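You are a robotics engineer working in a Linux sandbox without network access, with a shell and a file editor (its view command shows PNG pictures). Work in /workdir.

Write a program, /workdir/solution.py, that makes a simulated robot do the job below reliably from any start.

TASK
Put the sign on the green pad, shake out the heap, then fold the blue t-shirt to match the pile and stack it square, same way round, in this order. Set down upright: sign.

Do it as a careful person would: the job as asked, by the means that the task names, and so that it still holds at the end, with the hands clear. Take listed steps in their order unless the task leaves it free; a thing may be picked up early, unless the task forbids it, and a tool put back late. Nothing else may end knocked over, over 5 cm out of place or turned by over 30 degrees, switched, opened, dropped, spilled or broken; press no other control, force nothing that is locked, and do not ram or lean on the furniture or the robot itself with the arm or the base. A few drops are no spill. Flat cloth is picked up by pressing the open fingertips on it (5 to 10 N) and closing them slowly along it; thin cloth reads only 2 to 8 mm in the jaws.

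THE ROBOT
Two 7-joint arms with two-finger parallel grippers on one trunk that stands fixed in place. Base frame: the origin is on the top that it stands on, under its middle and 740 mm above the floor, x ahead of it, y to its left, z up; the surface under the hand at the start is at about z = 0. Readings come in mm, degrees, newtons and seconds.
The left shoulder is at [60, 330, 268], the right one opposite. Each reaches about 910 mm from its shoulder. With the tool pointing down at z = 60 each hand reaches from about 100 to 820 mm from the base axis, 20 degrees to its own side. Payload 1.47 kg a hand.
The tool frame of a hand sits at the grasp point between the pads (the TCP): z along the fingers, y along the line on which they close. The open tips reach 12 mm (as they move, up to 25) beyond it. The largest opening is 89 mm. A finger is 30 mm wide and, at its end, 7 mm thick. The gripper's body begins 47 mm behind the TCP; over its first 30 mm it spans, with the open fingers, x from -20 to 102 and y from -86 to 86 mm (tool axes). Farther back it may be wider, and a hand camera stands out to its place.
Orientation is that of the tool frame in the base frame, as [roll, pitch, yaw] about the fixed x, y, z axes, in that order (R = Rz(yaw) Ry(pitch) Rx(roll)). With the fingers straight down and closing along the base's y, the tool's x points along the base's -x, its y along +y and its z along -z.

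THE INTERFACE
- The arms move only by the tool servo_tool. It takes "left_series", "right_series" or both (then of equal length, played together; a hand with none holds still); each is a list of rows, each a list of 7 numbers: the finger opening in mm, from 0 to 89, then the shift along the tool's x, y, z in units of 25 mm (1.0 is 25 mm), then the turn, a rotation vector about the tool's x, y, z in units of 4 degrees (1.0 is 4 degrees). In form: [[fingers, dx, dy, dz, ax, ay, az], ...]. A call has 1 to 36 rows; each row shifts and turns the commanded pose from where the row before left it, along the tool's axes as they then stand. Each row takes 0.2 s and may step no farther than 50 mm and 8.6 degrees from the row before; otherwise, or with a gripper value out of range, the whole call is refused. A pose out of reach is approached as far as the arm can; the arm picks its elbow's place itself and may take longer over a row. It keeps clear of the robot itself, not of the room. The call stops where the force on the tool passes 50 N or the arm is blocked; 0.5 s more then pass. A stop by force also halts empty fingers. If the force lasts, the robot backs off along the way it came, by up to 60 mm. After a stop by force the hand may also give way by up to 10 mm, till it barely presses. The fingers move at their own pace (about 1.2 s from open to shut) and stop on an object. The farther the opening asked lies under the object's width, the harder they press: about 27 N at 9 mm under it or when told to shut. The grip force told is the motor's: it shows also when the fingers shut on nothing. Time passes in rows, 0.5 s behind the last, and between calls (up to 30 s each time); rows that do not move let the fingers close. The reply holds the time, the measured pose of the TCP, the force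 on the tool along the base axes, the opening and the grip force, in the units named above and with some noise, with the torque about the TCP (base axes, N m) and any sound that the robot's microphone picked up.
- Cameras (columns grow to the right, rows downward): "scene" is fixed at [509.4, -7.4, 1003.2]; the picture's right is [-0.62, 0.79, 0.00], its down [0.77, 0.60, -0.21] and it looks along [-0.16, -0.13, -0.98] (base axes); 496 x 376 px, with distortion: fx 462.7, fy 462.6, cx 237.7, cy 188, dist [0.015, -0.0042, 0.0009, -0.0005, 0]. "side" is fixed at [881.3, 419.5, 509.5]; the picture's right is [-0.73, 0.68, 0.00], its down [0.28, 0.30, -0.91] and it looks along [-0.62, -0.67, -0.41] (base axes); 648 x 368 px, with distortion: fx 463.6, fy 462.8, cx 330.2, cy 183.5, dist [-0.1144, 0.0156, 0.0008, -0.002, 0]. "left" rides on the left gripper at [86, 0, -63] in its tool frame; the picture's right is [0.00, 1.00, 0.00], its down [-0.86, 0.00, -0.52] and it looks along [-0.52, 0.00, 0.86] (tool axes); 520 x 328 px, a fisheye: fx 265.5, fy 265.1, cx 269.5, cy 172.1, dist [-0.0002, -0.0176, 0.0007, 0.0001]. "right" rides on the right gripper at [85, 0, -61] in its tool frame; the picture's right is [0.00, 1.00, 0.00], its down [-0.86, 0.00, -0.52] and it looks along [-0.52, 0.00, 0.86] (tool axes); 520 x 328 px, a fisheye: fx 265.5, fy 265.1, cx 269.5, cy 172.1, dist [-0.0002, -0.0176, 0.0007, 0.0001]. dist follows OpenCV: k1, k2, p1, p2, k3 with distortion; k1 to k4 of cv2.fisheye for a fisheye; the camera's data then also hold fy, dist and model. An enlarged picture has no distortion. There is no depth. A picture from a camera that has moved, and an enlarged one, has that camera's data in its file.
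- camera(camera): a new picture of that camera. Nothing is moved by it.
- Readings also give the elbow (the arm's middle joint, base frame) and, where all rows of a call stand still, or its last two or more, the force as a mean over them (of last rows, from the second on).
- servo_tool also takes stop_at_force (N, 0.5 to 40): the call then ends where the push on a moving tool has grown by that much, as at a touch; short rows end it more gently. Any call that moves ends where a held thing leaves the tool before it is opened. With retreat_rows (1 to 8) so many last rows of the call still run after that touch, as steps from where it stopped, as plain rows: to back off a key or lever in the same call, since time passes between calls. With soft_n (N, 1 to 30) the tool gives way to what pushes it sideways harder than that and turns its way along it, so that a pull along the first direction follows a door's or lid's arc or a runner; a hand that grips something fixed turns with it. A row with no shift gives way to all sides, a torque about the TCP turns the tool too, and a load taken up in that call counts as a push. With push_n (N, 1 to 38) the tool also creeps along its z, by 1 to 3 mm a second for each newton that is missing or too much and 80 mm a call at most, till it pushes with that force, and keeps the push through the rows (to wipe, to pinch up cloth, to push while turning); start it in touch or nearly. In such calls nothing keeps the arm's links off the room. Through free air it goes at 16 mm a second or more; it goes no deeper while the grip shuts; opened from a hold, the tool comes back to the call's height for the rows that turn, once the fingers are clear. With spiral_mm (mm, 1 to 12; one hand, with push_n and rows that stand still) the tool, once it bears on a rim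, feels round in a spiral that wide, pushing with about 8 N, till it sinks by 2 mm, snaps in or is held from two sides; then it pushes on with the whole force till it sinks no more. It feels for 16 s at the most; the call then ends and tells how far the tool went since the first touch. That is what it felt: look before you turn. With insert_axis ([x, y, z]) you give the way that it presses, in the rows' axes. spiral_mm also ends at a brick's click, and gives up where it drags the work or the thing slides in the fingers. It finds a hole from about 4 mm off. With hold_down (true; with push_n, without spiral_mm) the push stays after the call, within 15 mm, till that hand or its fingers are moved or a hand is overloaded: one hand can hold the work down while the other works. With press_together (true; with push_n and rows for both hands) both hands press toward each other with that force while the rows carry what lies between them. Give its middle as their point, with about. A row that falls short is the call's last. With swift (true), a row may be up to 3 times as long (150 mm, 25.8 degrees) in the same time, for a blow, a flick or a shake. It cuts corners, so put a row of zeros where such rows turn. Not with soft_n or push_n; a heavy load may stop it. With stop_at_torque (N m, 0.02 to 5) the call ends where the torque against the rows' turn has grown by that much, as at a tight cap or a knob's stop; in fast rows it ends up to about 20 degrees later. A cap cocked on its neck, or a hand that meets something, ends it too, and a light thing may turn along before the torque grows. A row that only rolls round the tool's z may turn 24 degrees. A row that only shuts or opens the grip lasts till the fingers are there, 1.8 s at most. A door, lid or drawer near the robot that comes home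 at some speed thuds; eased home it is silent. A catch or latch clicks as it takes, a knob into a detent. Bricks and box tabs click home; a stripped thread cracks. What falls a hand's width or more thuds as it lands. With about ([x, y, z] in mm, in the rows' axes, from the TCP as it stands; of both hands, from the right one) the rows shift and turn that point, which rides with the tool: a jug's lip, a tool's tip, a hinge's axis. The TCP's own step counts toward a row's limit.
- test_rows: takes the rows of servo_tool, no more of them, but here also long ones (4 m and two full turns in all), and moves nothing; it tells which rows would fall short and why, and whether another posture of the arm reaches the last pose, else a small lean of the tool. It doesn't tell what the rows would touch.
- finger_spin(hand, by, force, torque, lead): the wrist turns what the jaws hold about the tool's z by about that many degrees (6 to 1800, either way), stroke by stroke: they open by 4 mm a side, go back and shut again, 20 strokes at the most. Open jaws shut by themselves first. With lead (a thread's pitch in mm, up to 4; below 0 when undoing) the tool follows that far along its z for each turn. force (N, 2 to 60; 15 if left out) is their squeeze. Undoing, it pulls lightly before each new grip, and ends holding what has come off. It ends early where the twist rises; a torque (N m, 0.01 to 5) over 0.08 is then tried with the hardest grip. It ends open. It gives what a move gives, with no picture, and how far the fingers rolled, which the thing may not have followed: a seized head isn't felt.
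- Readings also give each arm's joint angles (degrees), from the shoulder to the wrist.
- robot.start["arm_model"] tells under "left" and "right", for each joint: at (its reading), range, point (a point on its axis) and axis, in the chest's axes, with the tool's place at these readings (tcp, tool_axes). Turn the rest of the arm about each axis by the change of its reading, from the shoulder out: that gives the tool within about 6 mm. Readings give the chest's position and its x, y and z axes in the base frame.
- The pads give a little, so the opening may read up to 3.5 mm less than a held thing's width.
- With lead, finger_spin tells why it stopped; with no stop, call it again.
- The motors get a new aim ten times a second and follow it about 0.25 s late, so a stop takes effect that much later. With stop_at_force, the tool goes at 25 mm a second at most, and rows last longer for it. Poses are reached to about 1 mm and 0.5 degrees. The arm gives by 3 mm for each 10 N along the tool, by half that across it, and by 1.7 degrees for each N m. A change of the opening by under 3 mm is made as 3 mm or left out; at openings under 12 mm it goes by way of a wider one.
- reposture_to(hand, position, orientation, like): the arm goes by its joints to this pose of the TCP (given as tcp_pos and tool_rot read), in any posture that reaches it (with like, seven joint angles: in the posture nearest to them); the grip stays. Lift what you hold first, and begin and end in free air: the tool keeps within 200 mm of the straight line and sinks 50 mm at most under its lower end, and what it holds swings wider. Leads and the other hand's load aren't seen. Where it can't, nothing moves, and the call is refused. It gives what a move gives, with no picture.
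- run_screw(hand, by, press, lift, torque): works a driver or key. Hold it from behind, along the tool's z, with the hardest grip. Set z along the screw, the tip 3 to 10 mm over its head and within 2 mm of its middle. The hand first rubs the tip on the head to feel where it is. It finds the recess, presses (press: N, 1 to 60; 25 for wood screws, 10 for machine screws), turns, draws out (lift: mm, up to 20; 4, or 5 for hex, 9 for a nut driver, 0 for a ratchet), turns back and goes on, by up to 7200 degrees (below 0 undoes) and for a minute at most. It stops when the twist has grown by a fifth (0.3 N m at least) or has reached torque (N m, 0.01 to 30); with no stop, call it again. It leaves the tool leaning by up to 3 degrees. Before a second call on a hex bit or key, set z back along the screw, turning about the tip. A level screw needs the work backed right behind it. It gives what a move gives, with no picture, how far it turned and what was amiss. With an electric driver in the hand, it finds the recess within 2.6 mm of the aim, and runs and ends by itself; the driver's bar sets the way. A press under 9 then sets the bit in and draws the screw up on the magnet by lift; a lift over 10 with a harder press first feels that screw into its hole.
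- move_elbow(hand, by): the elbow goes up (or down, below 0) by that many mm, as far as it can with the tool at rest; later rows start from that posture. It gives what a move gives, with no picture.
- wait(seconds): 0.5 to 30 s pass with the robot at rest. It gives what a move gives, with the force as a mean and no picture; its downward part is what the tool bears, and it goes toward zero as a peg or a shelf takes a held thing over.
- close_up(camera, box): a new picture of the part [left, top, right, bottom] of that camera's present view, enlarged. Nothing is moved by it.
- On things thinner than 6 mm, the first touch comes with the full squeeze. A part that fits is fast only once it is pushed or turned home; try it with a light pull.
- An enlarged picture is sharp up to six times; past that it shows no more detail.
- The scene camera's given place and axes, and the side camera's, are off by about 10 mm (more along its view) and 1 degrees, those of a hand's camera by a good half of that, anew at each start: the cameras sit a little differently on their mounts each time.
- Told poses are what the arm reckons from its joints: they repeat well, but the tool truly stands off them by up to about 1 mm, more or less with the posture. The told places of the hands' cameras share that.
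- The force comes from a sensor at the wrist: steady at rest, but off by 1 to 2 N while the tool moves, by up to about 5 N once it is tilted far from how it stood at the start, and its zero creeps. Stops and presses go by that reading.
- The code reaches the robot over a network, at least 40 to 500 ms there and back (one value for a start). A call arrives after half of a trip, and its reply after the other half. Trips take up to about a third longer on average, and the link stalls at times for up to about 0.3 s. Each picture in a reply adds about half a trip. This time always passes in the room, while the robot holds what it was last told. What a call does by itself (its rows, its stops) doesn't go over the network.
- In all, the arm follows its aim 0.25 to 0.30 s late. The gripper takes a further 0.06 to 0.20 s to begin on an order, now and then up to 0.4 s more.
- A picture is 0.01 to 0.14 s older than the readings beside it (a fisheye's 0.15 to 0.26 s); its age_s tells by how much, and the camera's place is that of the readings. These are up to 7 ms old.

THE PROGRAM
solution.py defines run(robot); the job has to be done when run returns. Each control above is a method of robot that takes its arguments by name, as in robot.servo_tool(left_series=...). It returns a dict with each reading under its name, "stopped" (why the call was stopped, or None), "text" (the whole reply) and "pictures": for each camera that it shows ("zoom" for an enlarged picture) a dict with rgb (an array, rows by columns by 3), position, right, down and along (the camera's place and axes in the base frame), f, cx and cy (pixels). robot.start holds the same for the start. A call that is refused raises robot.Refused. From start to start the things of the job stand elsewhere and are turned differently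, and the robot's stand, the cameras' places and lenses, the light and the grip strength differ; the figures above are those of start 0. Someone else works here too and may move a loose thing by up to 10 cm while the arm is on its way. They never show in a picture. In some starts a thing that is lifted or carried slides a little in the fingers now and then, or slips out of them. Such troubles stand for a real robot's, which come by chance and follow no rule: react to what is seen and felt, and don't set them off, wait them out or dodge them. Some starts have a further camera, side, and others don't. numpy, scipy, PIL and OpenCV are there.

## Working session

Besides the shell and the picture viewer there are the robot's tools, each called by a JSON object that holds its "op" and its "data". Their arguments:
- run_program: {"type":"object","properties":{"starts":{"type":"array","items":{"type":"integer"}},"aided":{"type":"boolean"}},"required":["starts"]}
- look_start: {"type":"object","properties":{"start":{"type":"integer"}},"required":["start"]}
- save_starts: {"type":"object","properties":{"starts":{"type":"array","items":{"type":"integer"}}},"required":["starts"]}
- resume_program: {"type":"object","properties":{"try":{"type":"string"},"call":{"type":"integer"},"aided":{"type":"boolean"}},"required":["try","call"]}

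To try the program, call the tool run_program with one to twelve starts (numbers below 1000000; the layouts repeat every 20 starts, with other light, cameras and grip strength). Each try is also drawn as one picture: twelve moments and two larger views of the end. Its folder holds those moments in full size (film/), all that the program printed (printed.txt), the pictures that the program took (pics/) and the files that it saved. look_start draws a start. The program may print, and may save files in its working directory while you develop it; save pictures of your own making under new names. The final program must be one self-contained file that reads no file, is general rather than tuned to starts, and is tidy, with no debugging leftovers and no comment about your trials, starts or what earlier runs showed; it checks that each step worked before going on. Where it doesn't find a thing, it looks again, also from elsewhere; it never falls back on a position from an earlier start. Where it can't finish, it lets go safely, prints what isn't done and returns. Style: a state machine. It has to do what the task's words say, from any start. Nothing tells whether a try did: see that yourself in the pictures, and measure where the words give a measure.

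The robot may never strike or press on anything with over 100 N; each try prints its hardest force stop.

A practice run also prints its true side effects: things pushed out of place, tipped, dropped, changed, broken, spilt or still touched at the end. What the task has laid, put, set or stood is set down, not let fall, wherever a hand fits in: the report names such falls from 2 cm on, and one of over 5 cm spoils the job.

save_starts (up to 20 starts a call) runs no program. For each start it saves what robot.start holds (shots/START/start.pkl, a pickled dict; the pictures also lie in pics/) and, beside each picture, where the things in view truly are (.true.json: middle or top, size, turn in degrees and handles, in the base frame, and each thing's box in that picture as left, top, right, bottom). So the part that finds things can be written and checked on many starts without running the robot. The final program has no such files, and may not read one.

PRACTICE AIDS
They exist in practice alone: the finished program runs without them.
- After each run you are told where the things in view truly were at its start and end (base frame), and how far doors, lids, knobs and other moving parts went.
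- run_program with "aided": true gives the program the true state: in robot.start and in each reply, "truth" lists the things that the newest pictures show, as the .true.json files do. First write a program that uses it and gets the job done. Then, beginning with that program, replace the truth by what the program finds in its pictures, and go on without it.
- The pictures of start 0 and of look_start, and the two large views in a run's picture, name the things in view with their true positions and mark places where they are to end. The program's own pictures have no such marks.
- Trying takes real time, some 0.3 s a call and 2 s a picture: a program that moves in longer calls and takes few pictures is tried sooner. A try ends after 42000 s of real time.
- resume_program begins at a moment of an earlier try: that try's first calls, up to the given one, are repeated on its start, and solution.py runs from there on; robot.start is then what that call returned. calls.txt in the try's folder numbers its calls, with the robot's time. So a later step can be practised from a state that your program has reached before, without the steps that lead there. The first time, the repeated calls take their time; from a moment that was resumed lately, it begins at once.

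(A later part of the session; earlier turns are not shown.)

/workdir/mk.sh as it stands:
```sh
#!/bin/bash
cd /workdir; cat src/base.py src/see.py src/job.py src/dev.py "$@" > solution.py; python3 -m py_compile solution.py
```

```bash
cd /workdir; cat src/base.py; cat src/dev.py
```

```text
"""Puts the sign on its pad, shakes out the heaped t-shirt, folds it like the pile and stacks it there."""
import math

import cv2
import numpy as np
from scipy import ndimage, optimize, signal, spatial
from scipy.spatial.transform import Rotation

# The robot. Lengths are in mm and angles in degrees, in the base frame.
HANDS = ("left", "right")
SIDE = {"left": 1.0, "right": -1.0}
OTHER = {"left": "right", "right": "left"}
SHOULDER = {"left": np.array([60.0, 330.0, 268.0]), "right": np.array([60.0, -330.0, 268.0])}
DOWN = np.diag([-1.0, 1.0, -1.0])
OPEN = 89.0
TIP = 25.0
WRIST = (272.0, 76.0)


def vec(*values):
    return np.array(values, float)


def unit(v):
    v = np.asarray(v, float)
    return v / max(np.linalg.norm(v), 1e-9)


def gap(a, b):
    return math.hypot(a[0] - b[0], a[1] - b[1])


def heading(v):
    return math.degrees(math.atan2(v[1], v[0]))


def toward(degrees):
    return vec(math.cos(math.radians(degrees)), math.sin(math.radians(degrees)))


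def wrap(degrees, period=360.0):
    return (degrees + period / 2) % period - period / 2


def turned(points, degrees):
    c, s = toward(degrees)
    return np.asarray(points, float) @ np.array([[c, s], [-s, c]])


def pose(xy, z, twist, lean=(0.0, 0.0)):
    """Place of the shut fingertips, heading of the hand's camera side, and lean of the fingers from plumb."""
    return vec(xy[0], xy[1], z, twist, lean[0], lean[1])


def tool_axes(p):
    swing = Rotation.from_rotvec([p[5], -p[4], 0], degrees=True)
    return (swing * Rotation.from_euler("z", p[3] - 180, degrees=True)).as_matrix() @ DOWN


def radial(hand, xy):
    return heading(np.asarray(xy[:2]) - SHOULDER[hand][:2])


def wrist_reach(hand, xy, z, lean):
    c, s = toward(lean)
    return math.hypot(gap(xy, SHOULDER[hand]) - WRIST[0] * s - WRIST[1] * c,
                      z + WRIST[0] * c - WRIST[1] * s - SHOULDER[hand][2])


def reach(hand, xy, z, twist=None, lean=0.0, limit=615.0):
    """A pose that leans away from the shoulder no more than the arm's length asks for."""
    out = radial(hand, xy)
    leans = np.arange(lean, 121.0, 2.0)
    lean = leans[np.argmin([max(wrist_reach(hand, xy, z, a), limit) for a in leans])]
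    return pose(xy, z, out if twist is None else twist, toward(out) * lean)


def twist_for(hand, xy, closing):
    """The twist that shuts the fingers along a heading, with the camera facing away from the shoulder."""
    out = radial(hand, xy)
    return out + wrap(closing + 90 - out, 180)


class Arms:
    """Turns paths of poses into rows and remembers where each hand was sent."""

    def __init__(self, robot):
        self.robot = robot
        self.last = robot.start
        self.grip = {h: OPEN for h in HANDS}
        self.aim = {}
        for h in HANDS:
            twist = radial(h, robot.start[h + "_tcp_pos"]) + SIDE[h] * robot.start[h + "_joint angles"][6]
            self.aim[h] = self.measured(h, twist)

    def axes(self, hand):
        return Rotation.from_euler("xyz", self.last[hand + "_tool_rot"], degrees=True).as_matrix()

    def measured(self, hand, twist):
        r = self.axes(hand)
        lean = unit(r[:2, 2]) * math.degrees(math.acos(np.clip(-r[2, 2], -1, 1)))
        x = Rotation.from_rotvec([-lean[1], lean[0], 0], degrees=True).apply(r[:, 0])
        tip = np.array(self.last[hand + "_tcp_pos"]) + TIP * r[:, 2]
        return pose(tip, tip[2], twist + wrap(heading(x) - twist), lean)

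    def width(self, hand):
        return self.last[hand + "_gripper_width"]

    def at_height(self, hand, z):
        return reach(hand, self.aim[hand], z, self.aim[hand][3])

    def tracks(self, legs, step):
        """A leg is {hand: pose, "grip": {hand: opening}, "step": mm a row, "rows": least number of rows}."""
        hands = [h for h in HANDS if any(h in leg or h in leg.get("grip", ()) for leg in legs)]
        now = {h: np.append(self.aim[h], self.grip[h]) for h in hands}
        out = {h: [] for h in hands}
        for leg in legs:
            goal = {h: np.append(leg.get(h, now[h][:6]), leg.get("grip", {}).get(h, now[h][6])) for h in hands}
            pace, n = leg.get("step", step), leg.get("rows", 1)
            for h in hands:
                goal[h][2] = max(goal[h][2], 0.0)
                way = [tool_axes(now[h] + (goal[h] - now[h]) * k / 8) for k in range(9)]
                spin = 8 * max(Rotation.from_matrix(r.T @ s).magnitude() for r, s in zip(way, way[1:]))
                n = max(n, math.ceil(np.linalg.norm(goal[h][:3] - now[h][:3]) / pace),
                        math.ceil(math.degrees(spin) / (8.0 if pace <= 45 else min(pace / 4, 23.0))))
            for h in hands:
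                out[h] += [np.append((now[h] + (goal[h] - now[h]) * k / n)[:6], goal[h][6]) for k in range(1, n + 1)]
            now = goal
        return out

    def rows(self, hand, track):
        out, r = [], tool_axes(self.aim[hand])
        p = self.aim[hand][:3] - TIP * r[:, 2]
        for row in track:
            s = tool_axes(row)
            q = row[:3] - TIP * s[:, 2]
            out.append([float(row[6]), *(r.T @ (q - p) / 25).tolist(),
                        *(Rotation.from_matrix(r.T @ s).as_rotvec(degrees=True) / 4).tolist()])
            p, r = q, s
        return out

    def go(self, *legs, step=45.0, **options):
        """Plays the legs and tells whether they ran to their end."""
        if max(leg.get("step", step) for leg in legs) > 45:
            options["swift"] = True
        tracks = self.tracks(legs, step)
        for k in range(0, len(next(iter(tracks.values()))), 36):
            part = {h: t[k:k + 36] for h, t in tracks.items()}
            self.last = self.robot.servo_tool(**{h + "_series": self.rows(h, t) for h, t in part.items()}, **options)
            plain = not self.last["stopped"] and "push_n" not in options and "out of reach" not in self.last["text"]
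            for h, t in part.items():
                real = self.measured(h, t[-1][3])
                miss = np.abs(real - t[-1][:6])
                self.aim[h] = t[-1][:6] if plain and miss[:3].max() < 6 and miss[3:].max() < 2 else real
                self.grip[h] = t[-1][6]
            log(self, "go", list(part))  # dev
            if self.last["stopped"]:
                return False
        return True


class Camera:
    """A picture and its lens; fix is a small turn (degrees) and shift of the camera along its own axes."""

    def __init__(self, picture, fix=np.zeros(6)):
        self.picture = picture
        self.rgb = np.asarray(picture["rgb"])
        axes = np.array([picture["right"], picture["down"], picture["along"]], float)
        self.pos = np.array(picture["position"], float) + fix[3:] @ axes
        self.axes = Rotation.from_rotvec(fix[:3], degrees=True).as_matrix() @ axes
        self.f = vec(picture["f"], picture.get("fy", picture["f"]))
        self.c = vec(picture["cx"], picture["cy"])
        self.dist = np.array(picture.get("dist", np.zeros(5)), float)
        self.fisheye = picture.get("model") == "fisheye"

    def project(self, points):
        q = (np.asarray(points, float) - self.pos) @ self.axes.T
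        k = self.dist
        if self.fisheye:
            r = np.hypot(q[..., 0], q[..., 1]) + 1e-9
            t = np.minimum(np.arctan2(r, q[..., 2]), 1.6)
            s = t * np.polyval([k[3], k[2], k[1], k[0], 1], t * t) / r
            x, y = q[..., 0] * s, q[..., 1] * s
        else:
            u, v = (q[..., i] / np.maximum(q[..., 2], 1e-3) for i in (0, 1))
            r2 = np.minimum(u * u + v * v, 1.6)
            g = np.polyval([k[4], k[1], k[0], 1], r2)
            x = u * g + 2 * k[2] * u * v + k[3] * (r2 + 2 * u * u)
            y = v * g + k[2] * (r2 + 2 * v * v) + 2 * k[3] * u * v
        return np.stack([x, y], -1) * self.f + self.c


import pickle, os, sys, re, json, time
T0 = time.time()
START = int(re.search(r"start(\d+)", os.getcwd()).group(1)) if "start" in os.getcwd() else 0
MOCK = os.getcwd().startswith("/tmp")
class Rec:
    """records every call for development"""
    def __init__(self, robot, limit=1e9):
        self._r = robot; self.start = robot.start; self.Refused = robot.Refused; self.log = []; self.limit = limit
        self._save("start", {}, robot.start)
    def _save(self, name, kw, r):
        self.log.append((name, kw, {k: ({c: {a: b for a, b in p.items() if a != "rgb"} for c, p in v.items()} if k == "pictures" else v) for k, v in r.items()}, time.time() - T0))
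        pickle.dump(self.log, open("rec.pkl", "wb"))
        for c, p in r.get("pictures", {}).items():
            os.makedirs("raw", exist_ok=True)
            pickle.dump(p, open(f"raw/{len(self.log)-1:03d}_{c}.pkl", "wb"))
        for t in r.get("truth", None) or []:
            if name == "camera" and t.get("name", "").startswith("blue"):
                say(f"   #{len(self.log)-1} truth", np.array(t["own_corners"]).astype(int).tolist(), "neck", np.array(t["neck"]).astype(int).tolist(), "top", t["top_z"], "open", t["lies_open"])
    def __getattr__(self, name):
        if name.startswith("__"): raise AttributeError(name)
        def f(**kw):
            if time.time() - T0 > self.limit or os.path.exists("/workdir/STOP"): raise TimeoutError
            r = getattr(self._r, name)(**kw); self._save(name, kw, r); return r
        return f
LOGF = open("log.txt", "w")
def say(*x):
    print(*x, file=LOGF, flush=True)
def log(a, tag, hands=HANDS):
    r = a.last
    say(f" #{len(a.robot.log)-1} {sys._getframe(2).f_code.co_name} real {time.time()-T0:.0f} t={r.get('time')}", (r.get('stopped') or '')[:70], *[l[:230] for l in r["text"].split("\n") if "reach" in l or "sound" in l],
        *[f"| {h[0]} {a.measured(h, a.aim[h][3]).round().astype(int).tolist()} F{r.get(h+'_force')} w{r.get(h+'_gripper_width')}" for h in hands])
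def keep(job, name):
    os.makedirs("states", exist_ok=True)
    d = {k: v for k, v in job.__dict__.items() if k not in ("arms", "eyes")}
    plain = lambda v: ("Box", v.centre, v.size, v.heading) if isinstance(v, Box) else v
    pickle.dump(dict(job={k: plain(v) for k, v in d.items() if not isinstance(v, (Lie, Cloth)) and not callable(v)}, aim=job.arms.aim, grip=job.arms.grip, fix=job.eyes.fix, table=job.eyes.table, mount=job.eyes.mount),
                open(f"states/{len(job.arms.robot.log)-1:03d}_{name}.pkl", "wb"))
def restore(robot, path):
    s = pickle.load(open(path, "rb"))
    job = Job.__new__(Job); job.arms = Arms(robot); job.eyes = Eyes.__new__(Eyes); job.eyes.arms = job.arms
    job.__dict__.update({k: Box(*v[1:]) if isinstance(v, tuple) and v and isinstance(v[0], str) and v[0] == "Box" else v for k, v in s["job"].items()})
    job.arms.aim, job.arms.grip = s["aim"], s["grip"]
    job.eyes.fix, job.eyes.table, job.eyes.mount = s["fix"], s["table"], s["mount"]
    return job
def drive(job, state, stop=()):
    while state and state.__name__ not in stop:
        name = state.__name__
        job.visits[name] = job.visits.get(name, 0) + 1
        say("==", name, job.visits[name]); keep(job, name)
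        if job.visits[name] > 7: break
        state = state()
def guarded(f):
    def run(robot):
        try: f(robot)
        except TimeoutError: say("TIMEOUT"); print("timeout")
        except Exception as e:
            import traceback; say(traceback.format_exc()); print("EXC", repr(e)[:100])
            if MOCK: raise
    return run
```

```bash
cd /workdir; cat src/see.py
```

```text
# The top view: a grid over the table.
CELL = 2.0
ORIGIN = vec(-20, -760)
GRID = ORIGIN + CELL * np.moveaxis(np.indices((410, 690)), 0, -1)

# The things. The flat t-shirt's frame has x across it, toward the wearer's left when it lies face up,
# and y from the hem toward the collar, where it is zero.
SIGN_SIZE = vec(80, 26, 40)
PAD_TOP = 6.0
LENGTH = 645.0
HALF_OUTLINE = vec([0, -20], [45, -15], [73, 0], [88, -20], [140, -45], [198, -82], [338, -205], [288, -293],
                   [236, -282], [231, -LENGTH])
OUTLINE = np.vstack([HALF_OUTLINE[::-1], HALF_OUTLINE[1:] * [-1, 1]])
PRINT_AREA = vec([-75, -150], [75, -150], [75, -325], [-75, -325])


def cell(xy):
    return (np.asarray(xy, float)[..., :2] - ORIGIN) / CELL


def sample(layer, xy):
    return ndimage.map_coordinates(layer.astype(np.float32), cell(np.atleast_2d(xy)).T, order=1)


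def region(polygon):
    mask = np.zeros(GRID.shape[:2], np.uint8)
    return cv2.fillPoly(mask, [np.rint(cell(polygon)[:, ::-1]).astype(np.int32)], 1) > 0


def morph(mask, operation, radius):
    size = 2 * round(radius / CELL) + 1
    return cv2.morphologyEx(mask.astype(np.uint8), operation,
                            cv2.getStructuringElement(cv2.MORPH_ELLIPSE, (size, size))) > 0


def area(mask):
    return mask.sum() * CELL ** 2


def blobs(mask, least):
    """The connected parts of a mask, their holes filled, the largest first."""
    labels, count = ndimage.label(ndimage.binary_fill_holes(mask))
    sizes = np.bincount(labels.ravel())[1:] * CELL ** 2
    return [labels == k + 1 for k in np.argsort(-sizes) if sizes[k] >= least]


class Box:
    """A rectangle on the table; its heading is that of its long side."""

    def __init__(self, centre, size, direction):
        self.centre, self.size, self.heading = np.asarray(centre, float), np.asarray(size, float), direction

    @classmethod
    def around(cls, mask):
        centre, size, direction = cv2.minAreaRect(GRID[mask].astype(np.float32))
        return cls(centre, sorted(size)[::-1], wrap(direction + 90 * (size[1] > size[0]), 180))

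    def place(self, local):
        return self.centre + turned(local, self.heading)

    def local(self, xy):
        return turned(np.asarray(xy)[..., :2] - self.centre, -self.heading)

    def region(self, margin=0.0):
        return region(self.place(vec([1, 1], [-1, 1], [-1, -1], [1, -1]) * (self.size / 2 + margin)))


def tones(rgb):
    """Blueness, greenness and brightness, as logarithms."""
    r, g, b = np.moveaxis(np.log(np.maximum(rgb, 0) + 4), -1, 0)
    return np.stack([b - r, g - r, (r + g + b) / 3], -1)


def resample(camera, points):
    pixels = camera.project(points).astype(np.float32)
    rgb = cv2.GaussianBlur(camera.rgb.astype(np.float32), (0, 0), 0.6)
    inside = ((pixels > 1) & (pixels < vec(*rgb.shape[1::-1]) - 2)).all(-1)
    return cv2.remap(rgb, pixels[..., 0], pixels[..., 1], cv2.INTER_CUBIC), inside


def level(xy, z):
    return np.concatenate([xy, np.full(xy.shape[:-1] + (1,), z)], -1)


def table_tone(camera, known=None):
    """The tones of the bare table in a picture; all colours are judged against them."""
    rgb, inside = resample(camera, level(GRID[70:330:2, ::2], 0.0))
    t = tones(rgb)[inside]
    if known is None:
        return np.median(t[t[:, 0] < np.percentile(t[:, 0], 50)], 0)
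    t = t[(np.abs(t[:, :2] - known[:2]) < [0.22, 0.1]).all(1)]
    return np.median(t, 0) if len(t) > 300 else known


class TopView:
    """What some pictures show of one level plane, sorted by colour."""

    def __init__(self, cameras, z):
        points = level(GRID, z)
        best, tone = np.zeros(GRID.shape[:2]), np.zeros(points.shape)
        for camera in cameras:
            rgb, inside = resample(camera, points)
            t = tones(rgb) - camera.table
            fingers = morph(morph((t[..., 2] < -1.15) & (t[..., 0] < 0.7), cv2.MORPH_OPEN, 8), cv2.MORPH_DILATE, 8)
            worth = inside * np.where(fingers, 1e-3, 1.0) * (camera.pos[2] - z) ** 2 / \
                np.linalg.norm(points - camera.pos, axis=-1) ** 3
            tone[worth > best] = t[worth > best]
            best = np.maximum(best, worth)
        blue, green, bright = np.moveaxis(tone, -1, 0)
        self.tone = tone  # dev
        self.bare = (best > 0) & (np.abs(blue) < 0.3) & (np.abs(green) < 0.16) & (bright > -1.2)
        core = morph((blue > 0.8) & (blue - green > 0.46), cv2.MORPH_OPEN, 4)
        self.blue = morph(core, cv2.MORPH_DILATE, 4) & (blue > 0.55)
        self.red = (green < -0.38) & (green < blue / 2 - 0.25)
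        self.green = morph((green > 0.26) & (green > blue / 2 + 0.02) & (bright > -1.2), cv2.MORPH_OPEN, 6)
        self.pale = (best > 0) & (blue < 0.8) & (bright > -0.45)


def edge_points(mask, step=8.0):
    """Evenly spaced points of a mask's outline, with their outward normals."""
    contours, _ = cv2.findContours(mask.astype(np.uint8), cv2.RETR_EXTERNAL, cv2.CHAIN_APPROX_NONE)
    line = ORIGIN + CELL * max(contours, key=len)[:, 0, ::-1]
    points, normals = along_outline(ndimage.gaussian_filter1d(line, 1.5, axis=0, mode="wrap"), step)
    return points + normals * CELL / 2, normals


def along_outline(polygon, step):
    line = np.vstack([polygon, polygon[:1]])
    run = np.append(0, np.cumsum(np.linalg.norm(np.diff(line, axis=0), axis=1)))
    at = np.arange(0, run[-1], step)
    points, ahead, behind = (np.stack([np.interp((at + d) % run[-1], run, line[:, i]) for i in (0, 1)], -1)
                             for d in (0, 6, -6))
    sense = np.sign(np.sum(line[:-1, 0] * line[1:, 1] - line[1:, 0] * line[:-1, 1]))
    normals = turned(ahead - behind, -90) * sense
    return points, normals / np.maximum(np.linalg.norm(normals, axis=1, keepdims=True), 1e-9)


MODEL, MODEL_NORMALS = along_outline(OUTLINE, 8.0)


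class Cloth:
    """The t-shirt's footprint, and the part of its outline that borders on the bare table."""

    def __init__(self, view, mask):
        self.mask = mask
        self.ink = view.pale & morph(mask, cv2.MORPH_ERODE, 10)
        self.outline, normals = edge_points(mask)
        self.free = sample(view.bare, self.outline + 8 * normals) > 0.5
        self.outward = normals
        self.points, self.normals = self.outline[self.free], normals[self.free]

    def edge(self, start, direction, within=60.0):
        """Where a line from inside the cloth leaves it, looking that far to either side of start."""
        line = start + np.arange(-within, within, 1.0)[:, None] * direction
        inside = sample(self.mask, line) > 0.5
        leaves = np.flatnonzero(inside[:-1] & ~inside[1:])
        return line[min(leaves, key=lambda k: abs(k - within))] if len(leaves) else None

    def tips(self):
        """Points that stick out of the footprint, with their directions, the most marked first."""
        depth = ndimage.distance_transform_edt(self.mask) * CELL
        core = GRID[depth >= min(70.0, 0.7 * depth.max())]
        out, nearest = spatial.cKDTree(core).query(self.outline)
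        peaks = np.flatnonzero(out == ndimage.maximum_filter1d(out, 15, mode="wrap"))
        return [(self.outline[k], self.inward_from(self.outline[k])) for k in sorted(peaks, key=lambda k: -out[k])]

    def inward_from(self, tip):
        near = GRID[self.mask & (np.linalg.norm(GRID - tip, axis=-1) < 55)]
        return unit(near.mean(0) - tip)


class Lie:
    """The flat t-shirt's outline, laid where it best meets the visible edges of the cloth."""

    def __init__(self, cloth, origin, turn):
        self.cloth, self.origin, self.turn = cloth, np.array(origin, float), float(turn)
        tree = spatial.cKDTree(np.hstack([cloth.points, 25 * cloth.normals]))
        for tolerance in (24, 18, 14, 11, 11):
            points, normals = self.place(MODEL), turned(MODEL_NORMALS, self.turn)
            distance, k = tree.query(np.hstack([points, 25 * normals]))
            weight = np.maximum(1 - (distance / tolerance) ** 2, 0)
            pivot = np.average(points, 0, weight + 1e-6)
            slope = np.column_stack([normals, np.sum(turned(points - pivot, 90) * normals, 1) / 200]) * weight[:, None]
            miss = np.sum((cloth.points[k] - points) * normals, 1) * weight
            move = np.linalg.solve(slope.T @ slope + 0.3 * np.eye(3), slope.T @ miss)
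            self.origin = pivot + move[:2] + turned(self.origin - pivot, math.degrees(move[2] / 200))
            self.turn += math.degrees(move[2] / 200)
        distance, _ = tree.query(np.hstack([self.place(MODEL), 25 * turned(MODEL_NORMALS, self.turn)]))
        self.met = distance < 16
        self.stray = area(cloth.mask & ~morph(region(self.place(OUTLINE)), cv2.MORPH_DILATE, 12))
        self.face_up = area(cloth.ink & region(self.place(PRINT_AREA))) > 500
        self.score = 8 * np.maximum(1 - (distance / 18) ** 2, 0).sum() - self.stray / 60

    def place(self, local):
        return self.origin + turned(local, self.turn)

    def local(self, xy):
        return turned(np.asarray(xy)[..., :2] - self.origin, -self.turn)

    def shows(self, local, radius):
        """The share of the outline near a point of the flat t-shirt that is seen where it should be."""
        return self.met[np.linalg.norm(MODEL - local, axis=1) < radius].mean()

    @classmethod
    def find(cls, cloth):
        if len(cloth.points) < 20:
            return None
        middle = cloth.points.mean(0)
        votes = np.zeros((90, 120, 120), np.float32)
        pivot = vec(0, -LENGTH / 2)
        for k in range(90):
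            i, j = np.nonzero(turned(MODEL_NORMALS, 4 * k) @ cloth.normals.T > 0.96)
            bins = np.rint((cloth.points[j] - turned(MODEL[i] - pivot, 4 * k) - middle) / 8 + 60).astype(int)
            bins = bins[((bins >= 0) & (bins < 120)).all(1)]
            np.add.at(votes[k], (bins[:, 0], bins[:, 1]), 1)
        votes = ndimage.gaussian_filter(votes, (0.5, 1, 1), mode="wrap")
        peaks = np.argwhere((votes == ndimage.maximum_filter(votes, (5, 7, 7), mode="wrap")) & (votes > 0))
        peaks = sorted(peaks, key=lambda p: -votes[tuple(p)])[:24]
        return max((cls(cloth, middle + (p[1:] - 60) * 8 - turned(pivot, 4 * p[0]), 4 * p[0]) for p in peaks),
                   key=lambda lie: lie.score, default=None)


class Eyes:
    """The hands' cameras, and what is learnt about their mounts."""

    def __init__(self, arms):
        self.arms = arms
        self.fix = {h: np.zeros(6) for h in HANDS}
        self.table = {h: None for h in HANDS}
        self.mount = {}
        for h in HANDS:
            camera, r = Camera(arms.robot.start["pictures"][h]), arms.axes(h)
            self.mount[h] = (r.T @ (camera.pos - arms.aim[h][:3]), camera.axes @ r)

    def camera(self, hand, picture):
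        camera = Camera(picture, self.fix[hand])
        if self.table[hand] is None:
            self.table[hand] = table_tone(camera)
        camera.table = table_tone(camera, self.table[hand])
        return camera

    def look(self, hand):
        return self.camera(hand, self.arms.robot.camera(camera=hand)["pictures"][hand])

    def look_from(self, poses, *before):
        self.arms.go(*before, {**poses, "step": 110}, {"rows": 2})
        return [self.look(h) for h in poses]

    def over(self, hand, xy, z=520.0):
        """A pose from which the camera looks down on a place, clear of the fingers."""
        return reach(hand, np.asarray(xy[:2]) - toward(radial(hand, xy)) * 45, z, lean=24)

    def aimed(self, hand, place, twist, target, aside):
        """The pose at a place that shows a target at a given offset from the picture's middle."""
        offset, axes = self.mount[hand]

        def miss(lean):
            r = tool_axes(pose(place, place[2], twist, lean))
            return axes @ r.T @ unit(target - place - r @ offset) - unit([*aside, 1])
        return pose(place, place[2], twist, optimize.least_squares(miss, toward(twist) * 30).x)

    def calibrate(self, shots, spot):
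        """Finds how the cameras sit on their mounts from many views of one spot; returns the spot's place."""
        seen = [(h, camera.picture, camera.project(found)) for h, camera in shots
                for found in [orange_spot(camera, spot)] if found is not None]
        spread = np.tile(vec(0.5, 0.5, 0.5, 4, 4, 4), 2)

        def misses(x):
            fix = dict(zip(HANDS, x[3:].reshape(2, 6)))
            return np.concatenate([x[3:] / spread] + [(Camera(picture, fix[h]).project(x[:3]) - pixel) / 0.5
                                                      for h, picture, pixel in seen])
        if len(seen) < 6:
            return None
        x = optimize.least_squares(misses, np.append(spot, np.zeros(12)), loss="soft_l1", f_scale=3).x
        self.fix = dict(zip(HANDS, x[3:].reshape(2, 6)))
        say("calib", len(seen), x.round(2).tolist(), np.abs(misses(x)[12:]).max() * .5, np.std(misses(x)[12:]) * .5)  # dev
        return x[:3]


def orange_spot(camera, near, within=60):
    """The middle of the print's orange spot, on the level of the point near which it is sought."""
    patch = near[:2] + np.moveaxis(np.indices((2 * within + 1,) * 2), 0, -1) - within
    rgb, inside = resample(camera, level(patch, near[2]))
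    t = tones(rgb) - camera.table
    labels, count = ndimage.label(inside & (t[..., 0] < 0.1))
    warm = rgb[..., 0] - rgb[..., 2]
    for k in 1 + np.argsort(-np.bincount(labels.ravel())[1:]):
        spot = labels == k
        halo = ndimage.binary_dilation(spot, iterations=7)
        rim = ndimage.binary_dilation(halo, iterations=3) & ~halo
        if 150 < spot.sum() < 2000 and inside[rim].all() and (t[rim, 0] > 0.6).mean() > 0.85:
            weight = np.clip((warm[halo] - np.median(warm[rim])) / (warm[spot].max() - np.median(warm[rim])), 0.25, 0.75)
            return np.append(np.average(patch[halo], 0, weight - 0.25), near[2])
    return None
```

```bash
cd /workdir; cat src/job.py; cat e5.py
```

```text
class GiveUp(Exception):
    pass


class Job:
    """Each state is a method that returns the next state."""

    def __init__(self, robot):
        self.arms = Arms(robot)
        self.eyes = Eyes(self.arms)
        self.visits = {}
        self.todo = ["put the sign on the pad", "shake out the heap", "fold the t-shirt", "stack it on the pile"]
        self.pile = self.pad = self.sign = None
        self.pile_top = 45.0
        self.far_edge = None

    # Finding things

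    def survey(self):
        n = self.visits["survey"] - 1
        cameras = self.eyes.look_from({"left": reach("left", (340 + 50 * n, 200 - 70 * n), 560, 0, 25),
                                       "right": reach("right", (340 + 50 * n, -380 + 70 * n), 560, 0, 25)})
        if not self.find_pile(cameras):
            return self.survey
        spot = orange_spot(cameras[1], np.append(self.pile.centre, self.pile_top), 130)
        if spot is not None:
            shots = list(zip(HANDS, cameras))
            for views in CALIBRATION_VIEWS:
                poses = {h: self.eyes.aimed(h, spot + offset, twist, spot, aside)
                         for h, (offset, twist, aside) in zip(HANDS, views)}
                shots += zip(HANDS, self.eyes.look_from(poses))
            spot = self.eyes.calibrate(shots, spot)
            if spot is not None:
                self.pile_top = spot[2]
        cameras = self.eyes.look_from({"left": self.eyes.over("left", (420, 200)),
                                       "right": self.eyes.over("right", self.pile.place((40, 0)), 430)})
        if not self.find_pile(cameras[1:]):
            return self.survey
        bare = morph(TopView(cameras, 0).bare, cv2.MORPH_OPEN, 10)
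        table = blobs(bare, 1e5)[0]
        self.far_edge = np.median([GRID[table[:, k], k, 0].max() for k in np.flatnonzero(table.sum(0) > 200)])
        say("far edge", self.far_edge)  # dev
        return self.fetch_sign

    def find_pile(self, cameras):
        """The green pad, and the pile: the blue rectangle next to it."""
        pads = [Box.around(m) for m in blobs(TopView(cameras, PAD_TOP).green, 2500)]
        piles = [(Box.around(m), m) for m in blobs(morph(TopView(cameras, self.pile_top - 6).blue, cv2.MORPH_OPEN, 12), 6e4)]
        pairs = [(gap(pad.centre, pile.centre), pad, pile, mask) for pad in pads for pile, mask in piles
                 if pad.size[0] < 200 and area(mask) > 0.8 * pile.size.prod()]
        if not pairs:
            return False
        _, self.pad, self.pile, mask = min(pairs, key=lambda pair: pair[0])
        say("pad", self.pad.centre.round(), self.pad.size.round(), round(self.pad.heading, 1), "pile", self.pile.centre.round(), self.pile.size.round(), round(self.pile.heading, 1))  # dev
        return True

    def find_sign(self, cameras, base=0.0):
        """The sign's footprint: where it shows both at the level of its foot and at that of its top."""
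        low, high = (morph(TopView(cameras, base + z).red, cv2.MORPH_CLOSE, 6) for z in (2, SIGN_SIZE[2] - 2))
        masks = blobs(ndimage.binary_fill_holes(low) & ndimage.binary_fill_holes(high), 600)
        boxes = [box for box in map(Box.around, masks) if box.size[0] < 130]
        say("sign", [(b.centre.round(), b.size.round(), round(b.heading, 1)) for b in boxes])  # dev
        return min(boxes, key=lambda box: np.abs(box.size - SIGN_SIZE[:2]).sum(), default=None)

    # The sign

    def fetch_sign(self):
        arms, n = self.arms, self.visits["fetch_sign"] - 1
        if self.sign is None:
            self.sign = self.find_sign(self.eyes.look_from({"right": self.eyes.over("right", (520, -180 + 120 * wrap(n, 3)))}))
            if self.sign is None:
                return self.fetch_sign
        twist = 80 + wrap(self.sign.heading - 80, 180)
        before, self.sign = self.sign, self.find_sign(self.hover(self.sign.centre, twist))
        if self.sign is None or gap(self.sign.centre, before.centre) > 25:
            return self.fetch_sign
        twist += wrap(self.sign.heading - twist, 180)
        arms.go({"right": reach("right", self.sign.centre, 52, twist), "step": 50}, {"rows": 1})
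        if arms.go({"right": reach("right", self.sign.centre, GRASP_HEIGHT, twist)}, step=6, stop_at_force=6):
            arms.go({"grip": {"right": SIGN_SIZE[1] - 7}})
            if self.holds_sign():
                return self.place_sign
        return self.leave_sign(70)

    def hover(self, xy, twist):
        self.arms.go({"right": reach("right", xy, 160, twist), "grip": {"right": 70}, "step": 110}, {"rows": 3})
        return [self.eyes.look("right")]

    def holds_sign(self):
        return self.arms.last["right_grasp_force"] > 5 and abs(self.arms.width("right") - SIGN_SIZE[1] + 1) < 5

    def place_sign(self):
        arms = self.arms
        away = toward(self.pad.heading + 90)
        away *= np.sign(away @ (self.pad.centre - self.pile.centre))
        goal, now = self.pad.centre + 6 * away, arms.aim["right"]
        twist, z = now[3] + wrap(self.pad.heading - now[3], 180), GRASP_HEIGHT + PAD_TOP + 9
        lane = self.pad.place((np.clip(self.pad.local(now)[0], -130, 130), 0)) + 20 * away
        if arms.go({"right": arms.at_height("right", z), "step": 10}, {"right": reach("right", lane, z, twist)},
                   {"right": reach("right", goal + 14 * away, z, twist)}, {"right": reach("right", goal, z, twist)},
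                   step=25) and self.holds_sign():
            arms.go({"right": arms.at_height("right", z - 16)}, step=2, stop_at_force=2.5)
        return self.leave_sign(SIGN_SIZE[1] + 9)

    def leave_sign(self, opening):
        arms = self.arms
        arms.go({"grip": {"right": opening}, "rows": 4}, {"right": arms.at_height("right", 75), "step": 25})
        return self.check_sign

    def check_sign(self):
        now = self.arms.aim["right"]
        cameras = self.hover(now, now[3])
        self.sign = self.find_sign(cameras, PAD_TOP * (gap(now, self.pad.centre) < 60))
        if self.sign is None or (np.abs(self.pad.local(self.sign.centre)) > self.pad.size / 2 - [35, 11]).any():
            return self.fetch_sign
        if abs(self.sign.size[1] - SIGN_SIZE[1]) < 8:
            self.todo.remove("put the sign on the pad")
        return self.study


GRASP_HEIGHT = 15.0
CALIBRATION_VIEWS = (
    (((-100, 430, 330), 20, (0.5, -0.1)), ((-20, 0, 440), 50, (0.4, -0.1))),
    (((-40, 450, 470), -20, (0.7, -0.2)), ((-100, -170, 240), 20, (-0.5, -0.2))),
    (((-40, 430, 400), -45, (0.0, 0.0)), ((-20, 0, 160), 0, (0.0, -0.2))),
    (((40, 340, 240), -60, (0.5, -0.2)), ((-30, -40, 260), -55, (-0.4, 0.0))),
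    (((20, 420, 270), -115, (-0.4, -0.1)), ((0, 20, 330), -100, (0.5, -0.2))),
)
@guarded
def run(robot):
    robot = Rec(robot, 900)
    job = Job(robot); a = job.arms
    def study(): pass
    job.study = study
    drive(job, job.survey, ("study",))
    def pair(c, z, turn, half, tw, lean=(0, 0), extra=0):
        u = toward(turn)
        out = {}
        for h, t, l in zip(HANDS, tw, lean):
            xy = vec(*c) + SIDE[h] * half * u
            p = reach(h, xy, z, t + turn, l, 625)
            p[4:] -= SIDE[h] * u * extra
            out[h] = p
        return out
    half, tw, extra, lean = [(98, (-155, 25), 0, 0), (113, (-180, 0), 0, 50), (98, (-180, 0), 12, 30), (98, (0, 0), 0, 30), (98, (-45, -45), 0, 60), (85, (-155, 25), 8, 70)][START % 6]
    say("variant", half, tw, extra, lean)
    a.go({h: a.at_height(h, 400) for h in HANDS}, {**pair((426, 30), 400, 0, 200, tw), "grip": {h: 50 for h in HANDS}}, step=100)
    a.go(pair((426, 30), 200, 0, half, tw, extra=extra), step=60); a.look = None
    robot.camera(camera="side")
    a.go({"grip": {h: 0 for h in HANDS}})
    a.go(pair((426, 160), 330, 0, half, tw, extra=extra), step=60)
    a.go(pair((426, 100), 460, 0, half, tw, extra=extra), step=60)
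    a.go(pair((400, -100), 460, 30, half, tw, (lean / 3, 0), extra), pair((330, -300), 460, 65, half, tw, (lean * .7, 0), extra), step=60)
    for x in (260, 220, 185):
        a.go(pair((x, -418), 450, 90, half, tw, (lean, 0), extra), step=60)
    robot.camera(camera="side")
    a.go(pair((370, -418), 260, 90, half, tw, (lean / 2, 0), extra), step=60)
    a.go(pair((555, -418), 85, 90, half, tw, extra=extra), step=60)
    robot.camera(camera="side")
    a.go({h: a.at_height(h, 300) for h in HANDS}, step=60)
    a.go({"left": reach("left", (330, 330), 300, -90), "right": reach("right", (330, -220), 300, 0)}, step=100)
    for xl, xr, ln in ((235, 205, 0), (220, 190, -15)):
        a.go({"left": pose((xl, 335), 30, -90, (ln, 0)), "right": pose((xr, -215), 30, 0, toward(38) * ln)}, step=60)
    a.go({"left": reach("left", (210, 450), 500, 30), "right": reach("right", (210, -230), 500, 0)}, step=80)
    a.go({"left": reach("left", (180, 450), 500, 30), "right": reach("right", (180, -230), 500, 0)}, step=80)
    a.go({"left": pose((140, 450), 500, 30, (-30, 0)), "right": pose((140, -230), 500, 0, (-30, 0))}, step=80)
```

```bash
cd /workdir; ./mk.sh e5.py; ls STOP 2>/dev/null
```

```text
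(no output)
```

{"op": "run_program", "data": {"starts": [0,1,2,3,10,17], "aided": true}}

```text
start 0: the program ran to its end; ended at 79 s after 54 calls; force stops 0; side effects: none; picture: runs/008_start0/film.png
truly, at the start (base frame, mm): sign middle [574.0, -145.0, 20.0], turned 106.0 degrees; green pad top [589.0, -345.0, 6.0], turned 88.0 degrees; blue tour t-shirt middle [386.0, 15.0, 41.0], its own corners (two of the hem, then the upper outer ends) [[481.0, 28.0, 9.0], [378.0, -7.0, 1.0], [472.0, 122.0, 8.0], [461.0, -49.0, 1.0]], the middle of its top edge [280.0, 50.0, 4.0], 12% lying open; folded tour t-shirt middle [376.0, -416.0, 35.0], turned 89.0 degrees; folded tour t-shirt middle [371.0, -406.0, 15.0], turned 87.0 degrees; shirt board middle [411.0, -411.0, 3.0], turned 88.0 degrees
truly, at the end (base frame, mm): sign middle [597.0, -346.0, 26.0], turned 90.0 degrees; green pad top [589.0, -345.0, 6.0], turned 88.0 degrees; blue tour t-shirt middle [386.0, 15.0, 41.0], its own corners (two of the hem, then the upper outer ends) [[481.0, 28.0, 9.0], [378.0, -7.0, 1.0], [472.0, 122.0, 8.0], [461.0, -49.0, 1.0]], the middle of its top edge [280.0, 50.0, 4.0], 12% lying open

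start 1: the program ran to its end; ended at 97 s after 54 calls; force stops 0; side effects: none; picture: runs/008_start1/film.png
truly, at the start (base frame, mm): sign middle [573.0, -158.0, 20.0], turned 68.0 degrees; green pad top [585.0, -348.0, 6.0], turned 90.0 degrees; blue tour t-shirt middle [386.0, 15.0, 41.0], its own corners (two of the hem, then the upper outer ends) [[481.0, 28.0, 9.0], [378.0, -7.0, 1.0], [472.0, 122.0, 8.0], [461.0, -49.0, 1.0]], the middle of its top edge [280.0, 50.0, 4.0], 12% lying open; folded tour t-shirt middle [375.0, -426.0, 35.0], turned 91.0 degrees; folded tour t-shirt middle [369.0, -418.0, 15.0], turned 89.0 degrees; shirt board middle [410.0, -420.0, 3.0], turned 90.0 degrees
truly, at the end (base frame, mm): sign middle [593.0, -346.0, 26.0], turned 90.0 degrees; green pad top [585.0, -348.0, 6.0], turned 90.0 degrees; blue tour t-shirt middle [386.0, 15.0, 41.0], its own corners (two of the hem, then the upper outer ends) [[481.0, 28.0, 9.0], [378.0, -7.0, 1.0], [472.0, 122.0, 8.0], [461.0, -49.0, 1.0]], the middle of its top edge [280.0, 50.0, 4.0], 12% lying open
truly, parts that move: brown shipping carton back bottom flap turns from 90 (shut) to 0 (open) degrees: 0 at the start, 0 to 0 on the way, 0 at the end; brown shipping carton left wall turns from 90 (shut) to 0 (open) degrees: 2 at the start, 2 to 2 on the way, 2 at the end

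start 2: the program ran to its end; ended at 76 s after 54 calls; force stops 0; side effects: none; picture: runs/008_start2/film.png
truly, at the start (base frame, mm): sign middle [587.0, -161.0, 20.0], turned 78.0 degrees; green pad top [585.0, -348.0, 6.0], turned 90.0 degrees; blue tour t-shirt middle [374.0, 45.0, 41.0], its own corners (two of the hem, then the upper outer ends) [[279.0, 32.0, 9.0], [382.0, 67.0, 1.0], [288.0, -62.0, 8.0], [299.0, 109.0, 1.0]], the middle of its top edge [480.0, 11.0, 4.0], 12% lying open; folded tour t-shirt middle [375.0, -426.0, 35.0], turned 91.0 degrees; folded tour t-shirt middle [369.0, -418.0, 15.0], turned 89.0 degrees; shirt board middle [410.0, -420.0, 3.0], turned 90.0 degrees
truly, at the end (base frame, mm): sign middle [593.0, -347.0, 26.0], turned 90.0 degrees; green pad top [585.0, -348.0, 6.0], turned 90.0 degrees; blue tour t-shirt middle [374.0, 45.0, 41.0], its own corners (two of the hem, then the upper outer ends) [[279.0, 32.0, 9.0], [382.0, 67.0, 1.0], [288.0, -62.0, 8.0], [299.0, 109.0, 1.0]], the middle of its top edge [480.0, 11.0, 4.0], 12% lying open
truly, parts that move: brown shipping carton left top flap turns from 90 (shut) to 0 (open) degrees: 0 at the start, 0 to 0 on the way, 0 at the end; brown shipping carton back top flap turns from 90 (shut) to 0 (open) degrees: 0 at the start, 0 to 0 on the way, 0 at the end

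start 3: the program ran to its end; ended at 82 s after 54 calls; force stops 0; side effects: none; picture: runs/008_start3/film.png
truly, at the start (base frame, mm): sign middle [600.0, -146.0, 20.0], turned 58.0 degrees; green pad top [585.0, -348.0, 6.0], turned 90.0 degrees; blue tour t-shirt middle [374.0, 45.0, 41.0], its own corners (two of the hem, then the upper outer ends) [[279.0, 32.0, 9.0], [382.0, 67.0, 1.0], [288.0, -62.0, 8.0], [299.0, 109.0, 1.0]], the middle of its top edge [480.0, 11.0, 4.0], 12% lying open; folded tour t-shirt middle [375.0, -426.0, 35.0], turned 91.0 degrees; folded tour t-shirt middle [369.0, -418.0, 15.0], turned 89.0 degrees; shirt board middle [410.0, -420.0, 3.0], turned 90.0 degrees
truly, at the end (base frame, mm): sign middle [592.0, -347.0, 26.0], turned 90.0 degrees; green pad top [585.0, -348.0, 6.0], turned 90.0 degrees; blue tour t-shirt middle [374.0, 45.0, 41.0], its own corners (two of the hem, then the upper outer ends) [[279.0, 32.0, 9.0], [382.0, 67.0, 1.0], [288.0, -62.0, 8.0], [299.0, 109.0, 1.0]], the middle of its top edge [480.0, 11.0, 4.0], 12% lying open

start 10: the program ran to its end; ended at 83 s after 54 calls; force stops 0; side effects: none; picture: runs/008_start10/film.png
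truly, at the start (base frame, mm): sign middle [564.0, -148.0, 20.0], turned 108.0 degrees; green pad top [598.0, -341.0, 6.0], turned 89.0 degrees; blue tour t-shirt middle [374.0, 45.0, 41.0], its own corners (two of the hem, then the upper outer ends) [[279.0, 32.0, 9.0], [382.0, 67.0, 1.0], [288.0, -62.0, 8.0], [299.0, 109.0, 1.0]], the middle of its top edge [480.0, 11.0, 4.0], 12% lying open; folded tour t-shirt middle [387.0, -417.0, 35.0], turned 91.0 degrees; folded tour t-shirt middle [381.0, -409.0, 15.0], turned 88.0 degrees; shirt board middle [422.0, -411.0, 3.0], turned 89.0 degrees
truly, at the end (base frame, mm): sign middle [606.0, -340.0, 26.0], turned 90.0 degrees; green pad top [598.0, -341.0, 6.0], turned 89.0 degrees; blue tour t-shirt middle [374.0, 45.0, 41.0], its own corners (two of the hem, then the upper outer ends) [[279.0, 32.0, 9.0], [382.0, 67.0, 1.0], [288.0, -62.0, 8.0], [299.0, 109.0, 1.0]], the middle of its top edge [480.0, 11.0, 4.0], 12% lying open

start 17: the program ran to its end; ended at 80 s after 54 calls; force stops 0; side effects: none; picture: runs/008_start17/film.png
truly, at the start (base frame, mm): sign middle [570.0, -132.0, 20.0], turned 93.0 degrees; green pad top [592.0, -330.0, 6.0], turned 93.0 degrees; blue tour t-shirt middle [386.0, 15.0, 41.0], its own corners (two of the hem, then the upper outer ends) [[481.0, 28.0, 9.0], [378.0, -7.0, 1.0], [472.0, 122.0, 8.0], [461.0, -49.0, 1.0]], the middle of its top edge [280.0, 50.0, 4.0], 12% lying open; folded tour t-shirt middle [386.0, -418.0, 35.0], turned 94.0 degrees; folded tour t-shirt middle [381.0, -415.0, 15.0], turned 92.0 degrees; shirt board middle [421.0, -411.0, 3.0], turned 93.0 degrees
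truly, at the end (base frame, mm): sign middle [601.0, -327.0, 26.0], turned 94.0 degrees; green pad top [592.0, -330.0, 6.0], turned 93.0 degrees; blue tour t-shirt middle [386.0, 15.0, 41.0], its own corners (two of the hem, then the upper outer ends) [[481.0, 28.0, 9.0], [378.0, -7.0, 1.0], [472.0, 122.0, 8.0], [461.0, -49.0, 1.0]], the middle of its top edge [280.0, 50.0, 4.0], 12% lying open; folded tour t-shirt middle [386.0, -418.0, 35.0], turned 94.0 degrees; folded tour t-shirt middle [381.0, -415.0, 15.0], turned 92.0 degrees; masking tape roll middle [-80.0, 230.0, 10.0], turned 90.0 degrees; copper wire spool middle [-95.0, 440.0, 25.0], turned 110.0 degrees; shirt board middle [421.0, -411.0, 3.0], turned 93.0 degrees
truly, parts that move: brown shipping carton back bottom flap turns from 90 (shut) to 0 (open) degrees: 0 at the start, 0 to 0 on the way, 0 at the end
```

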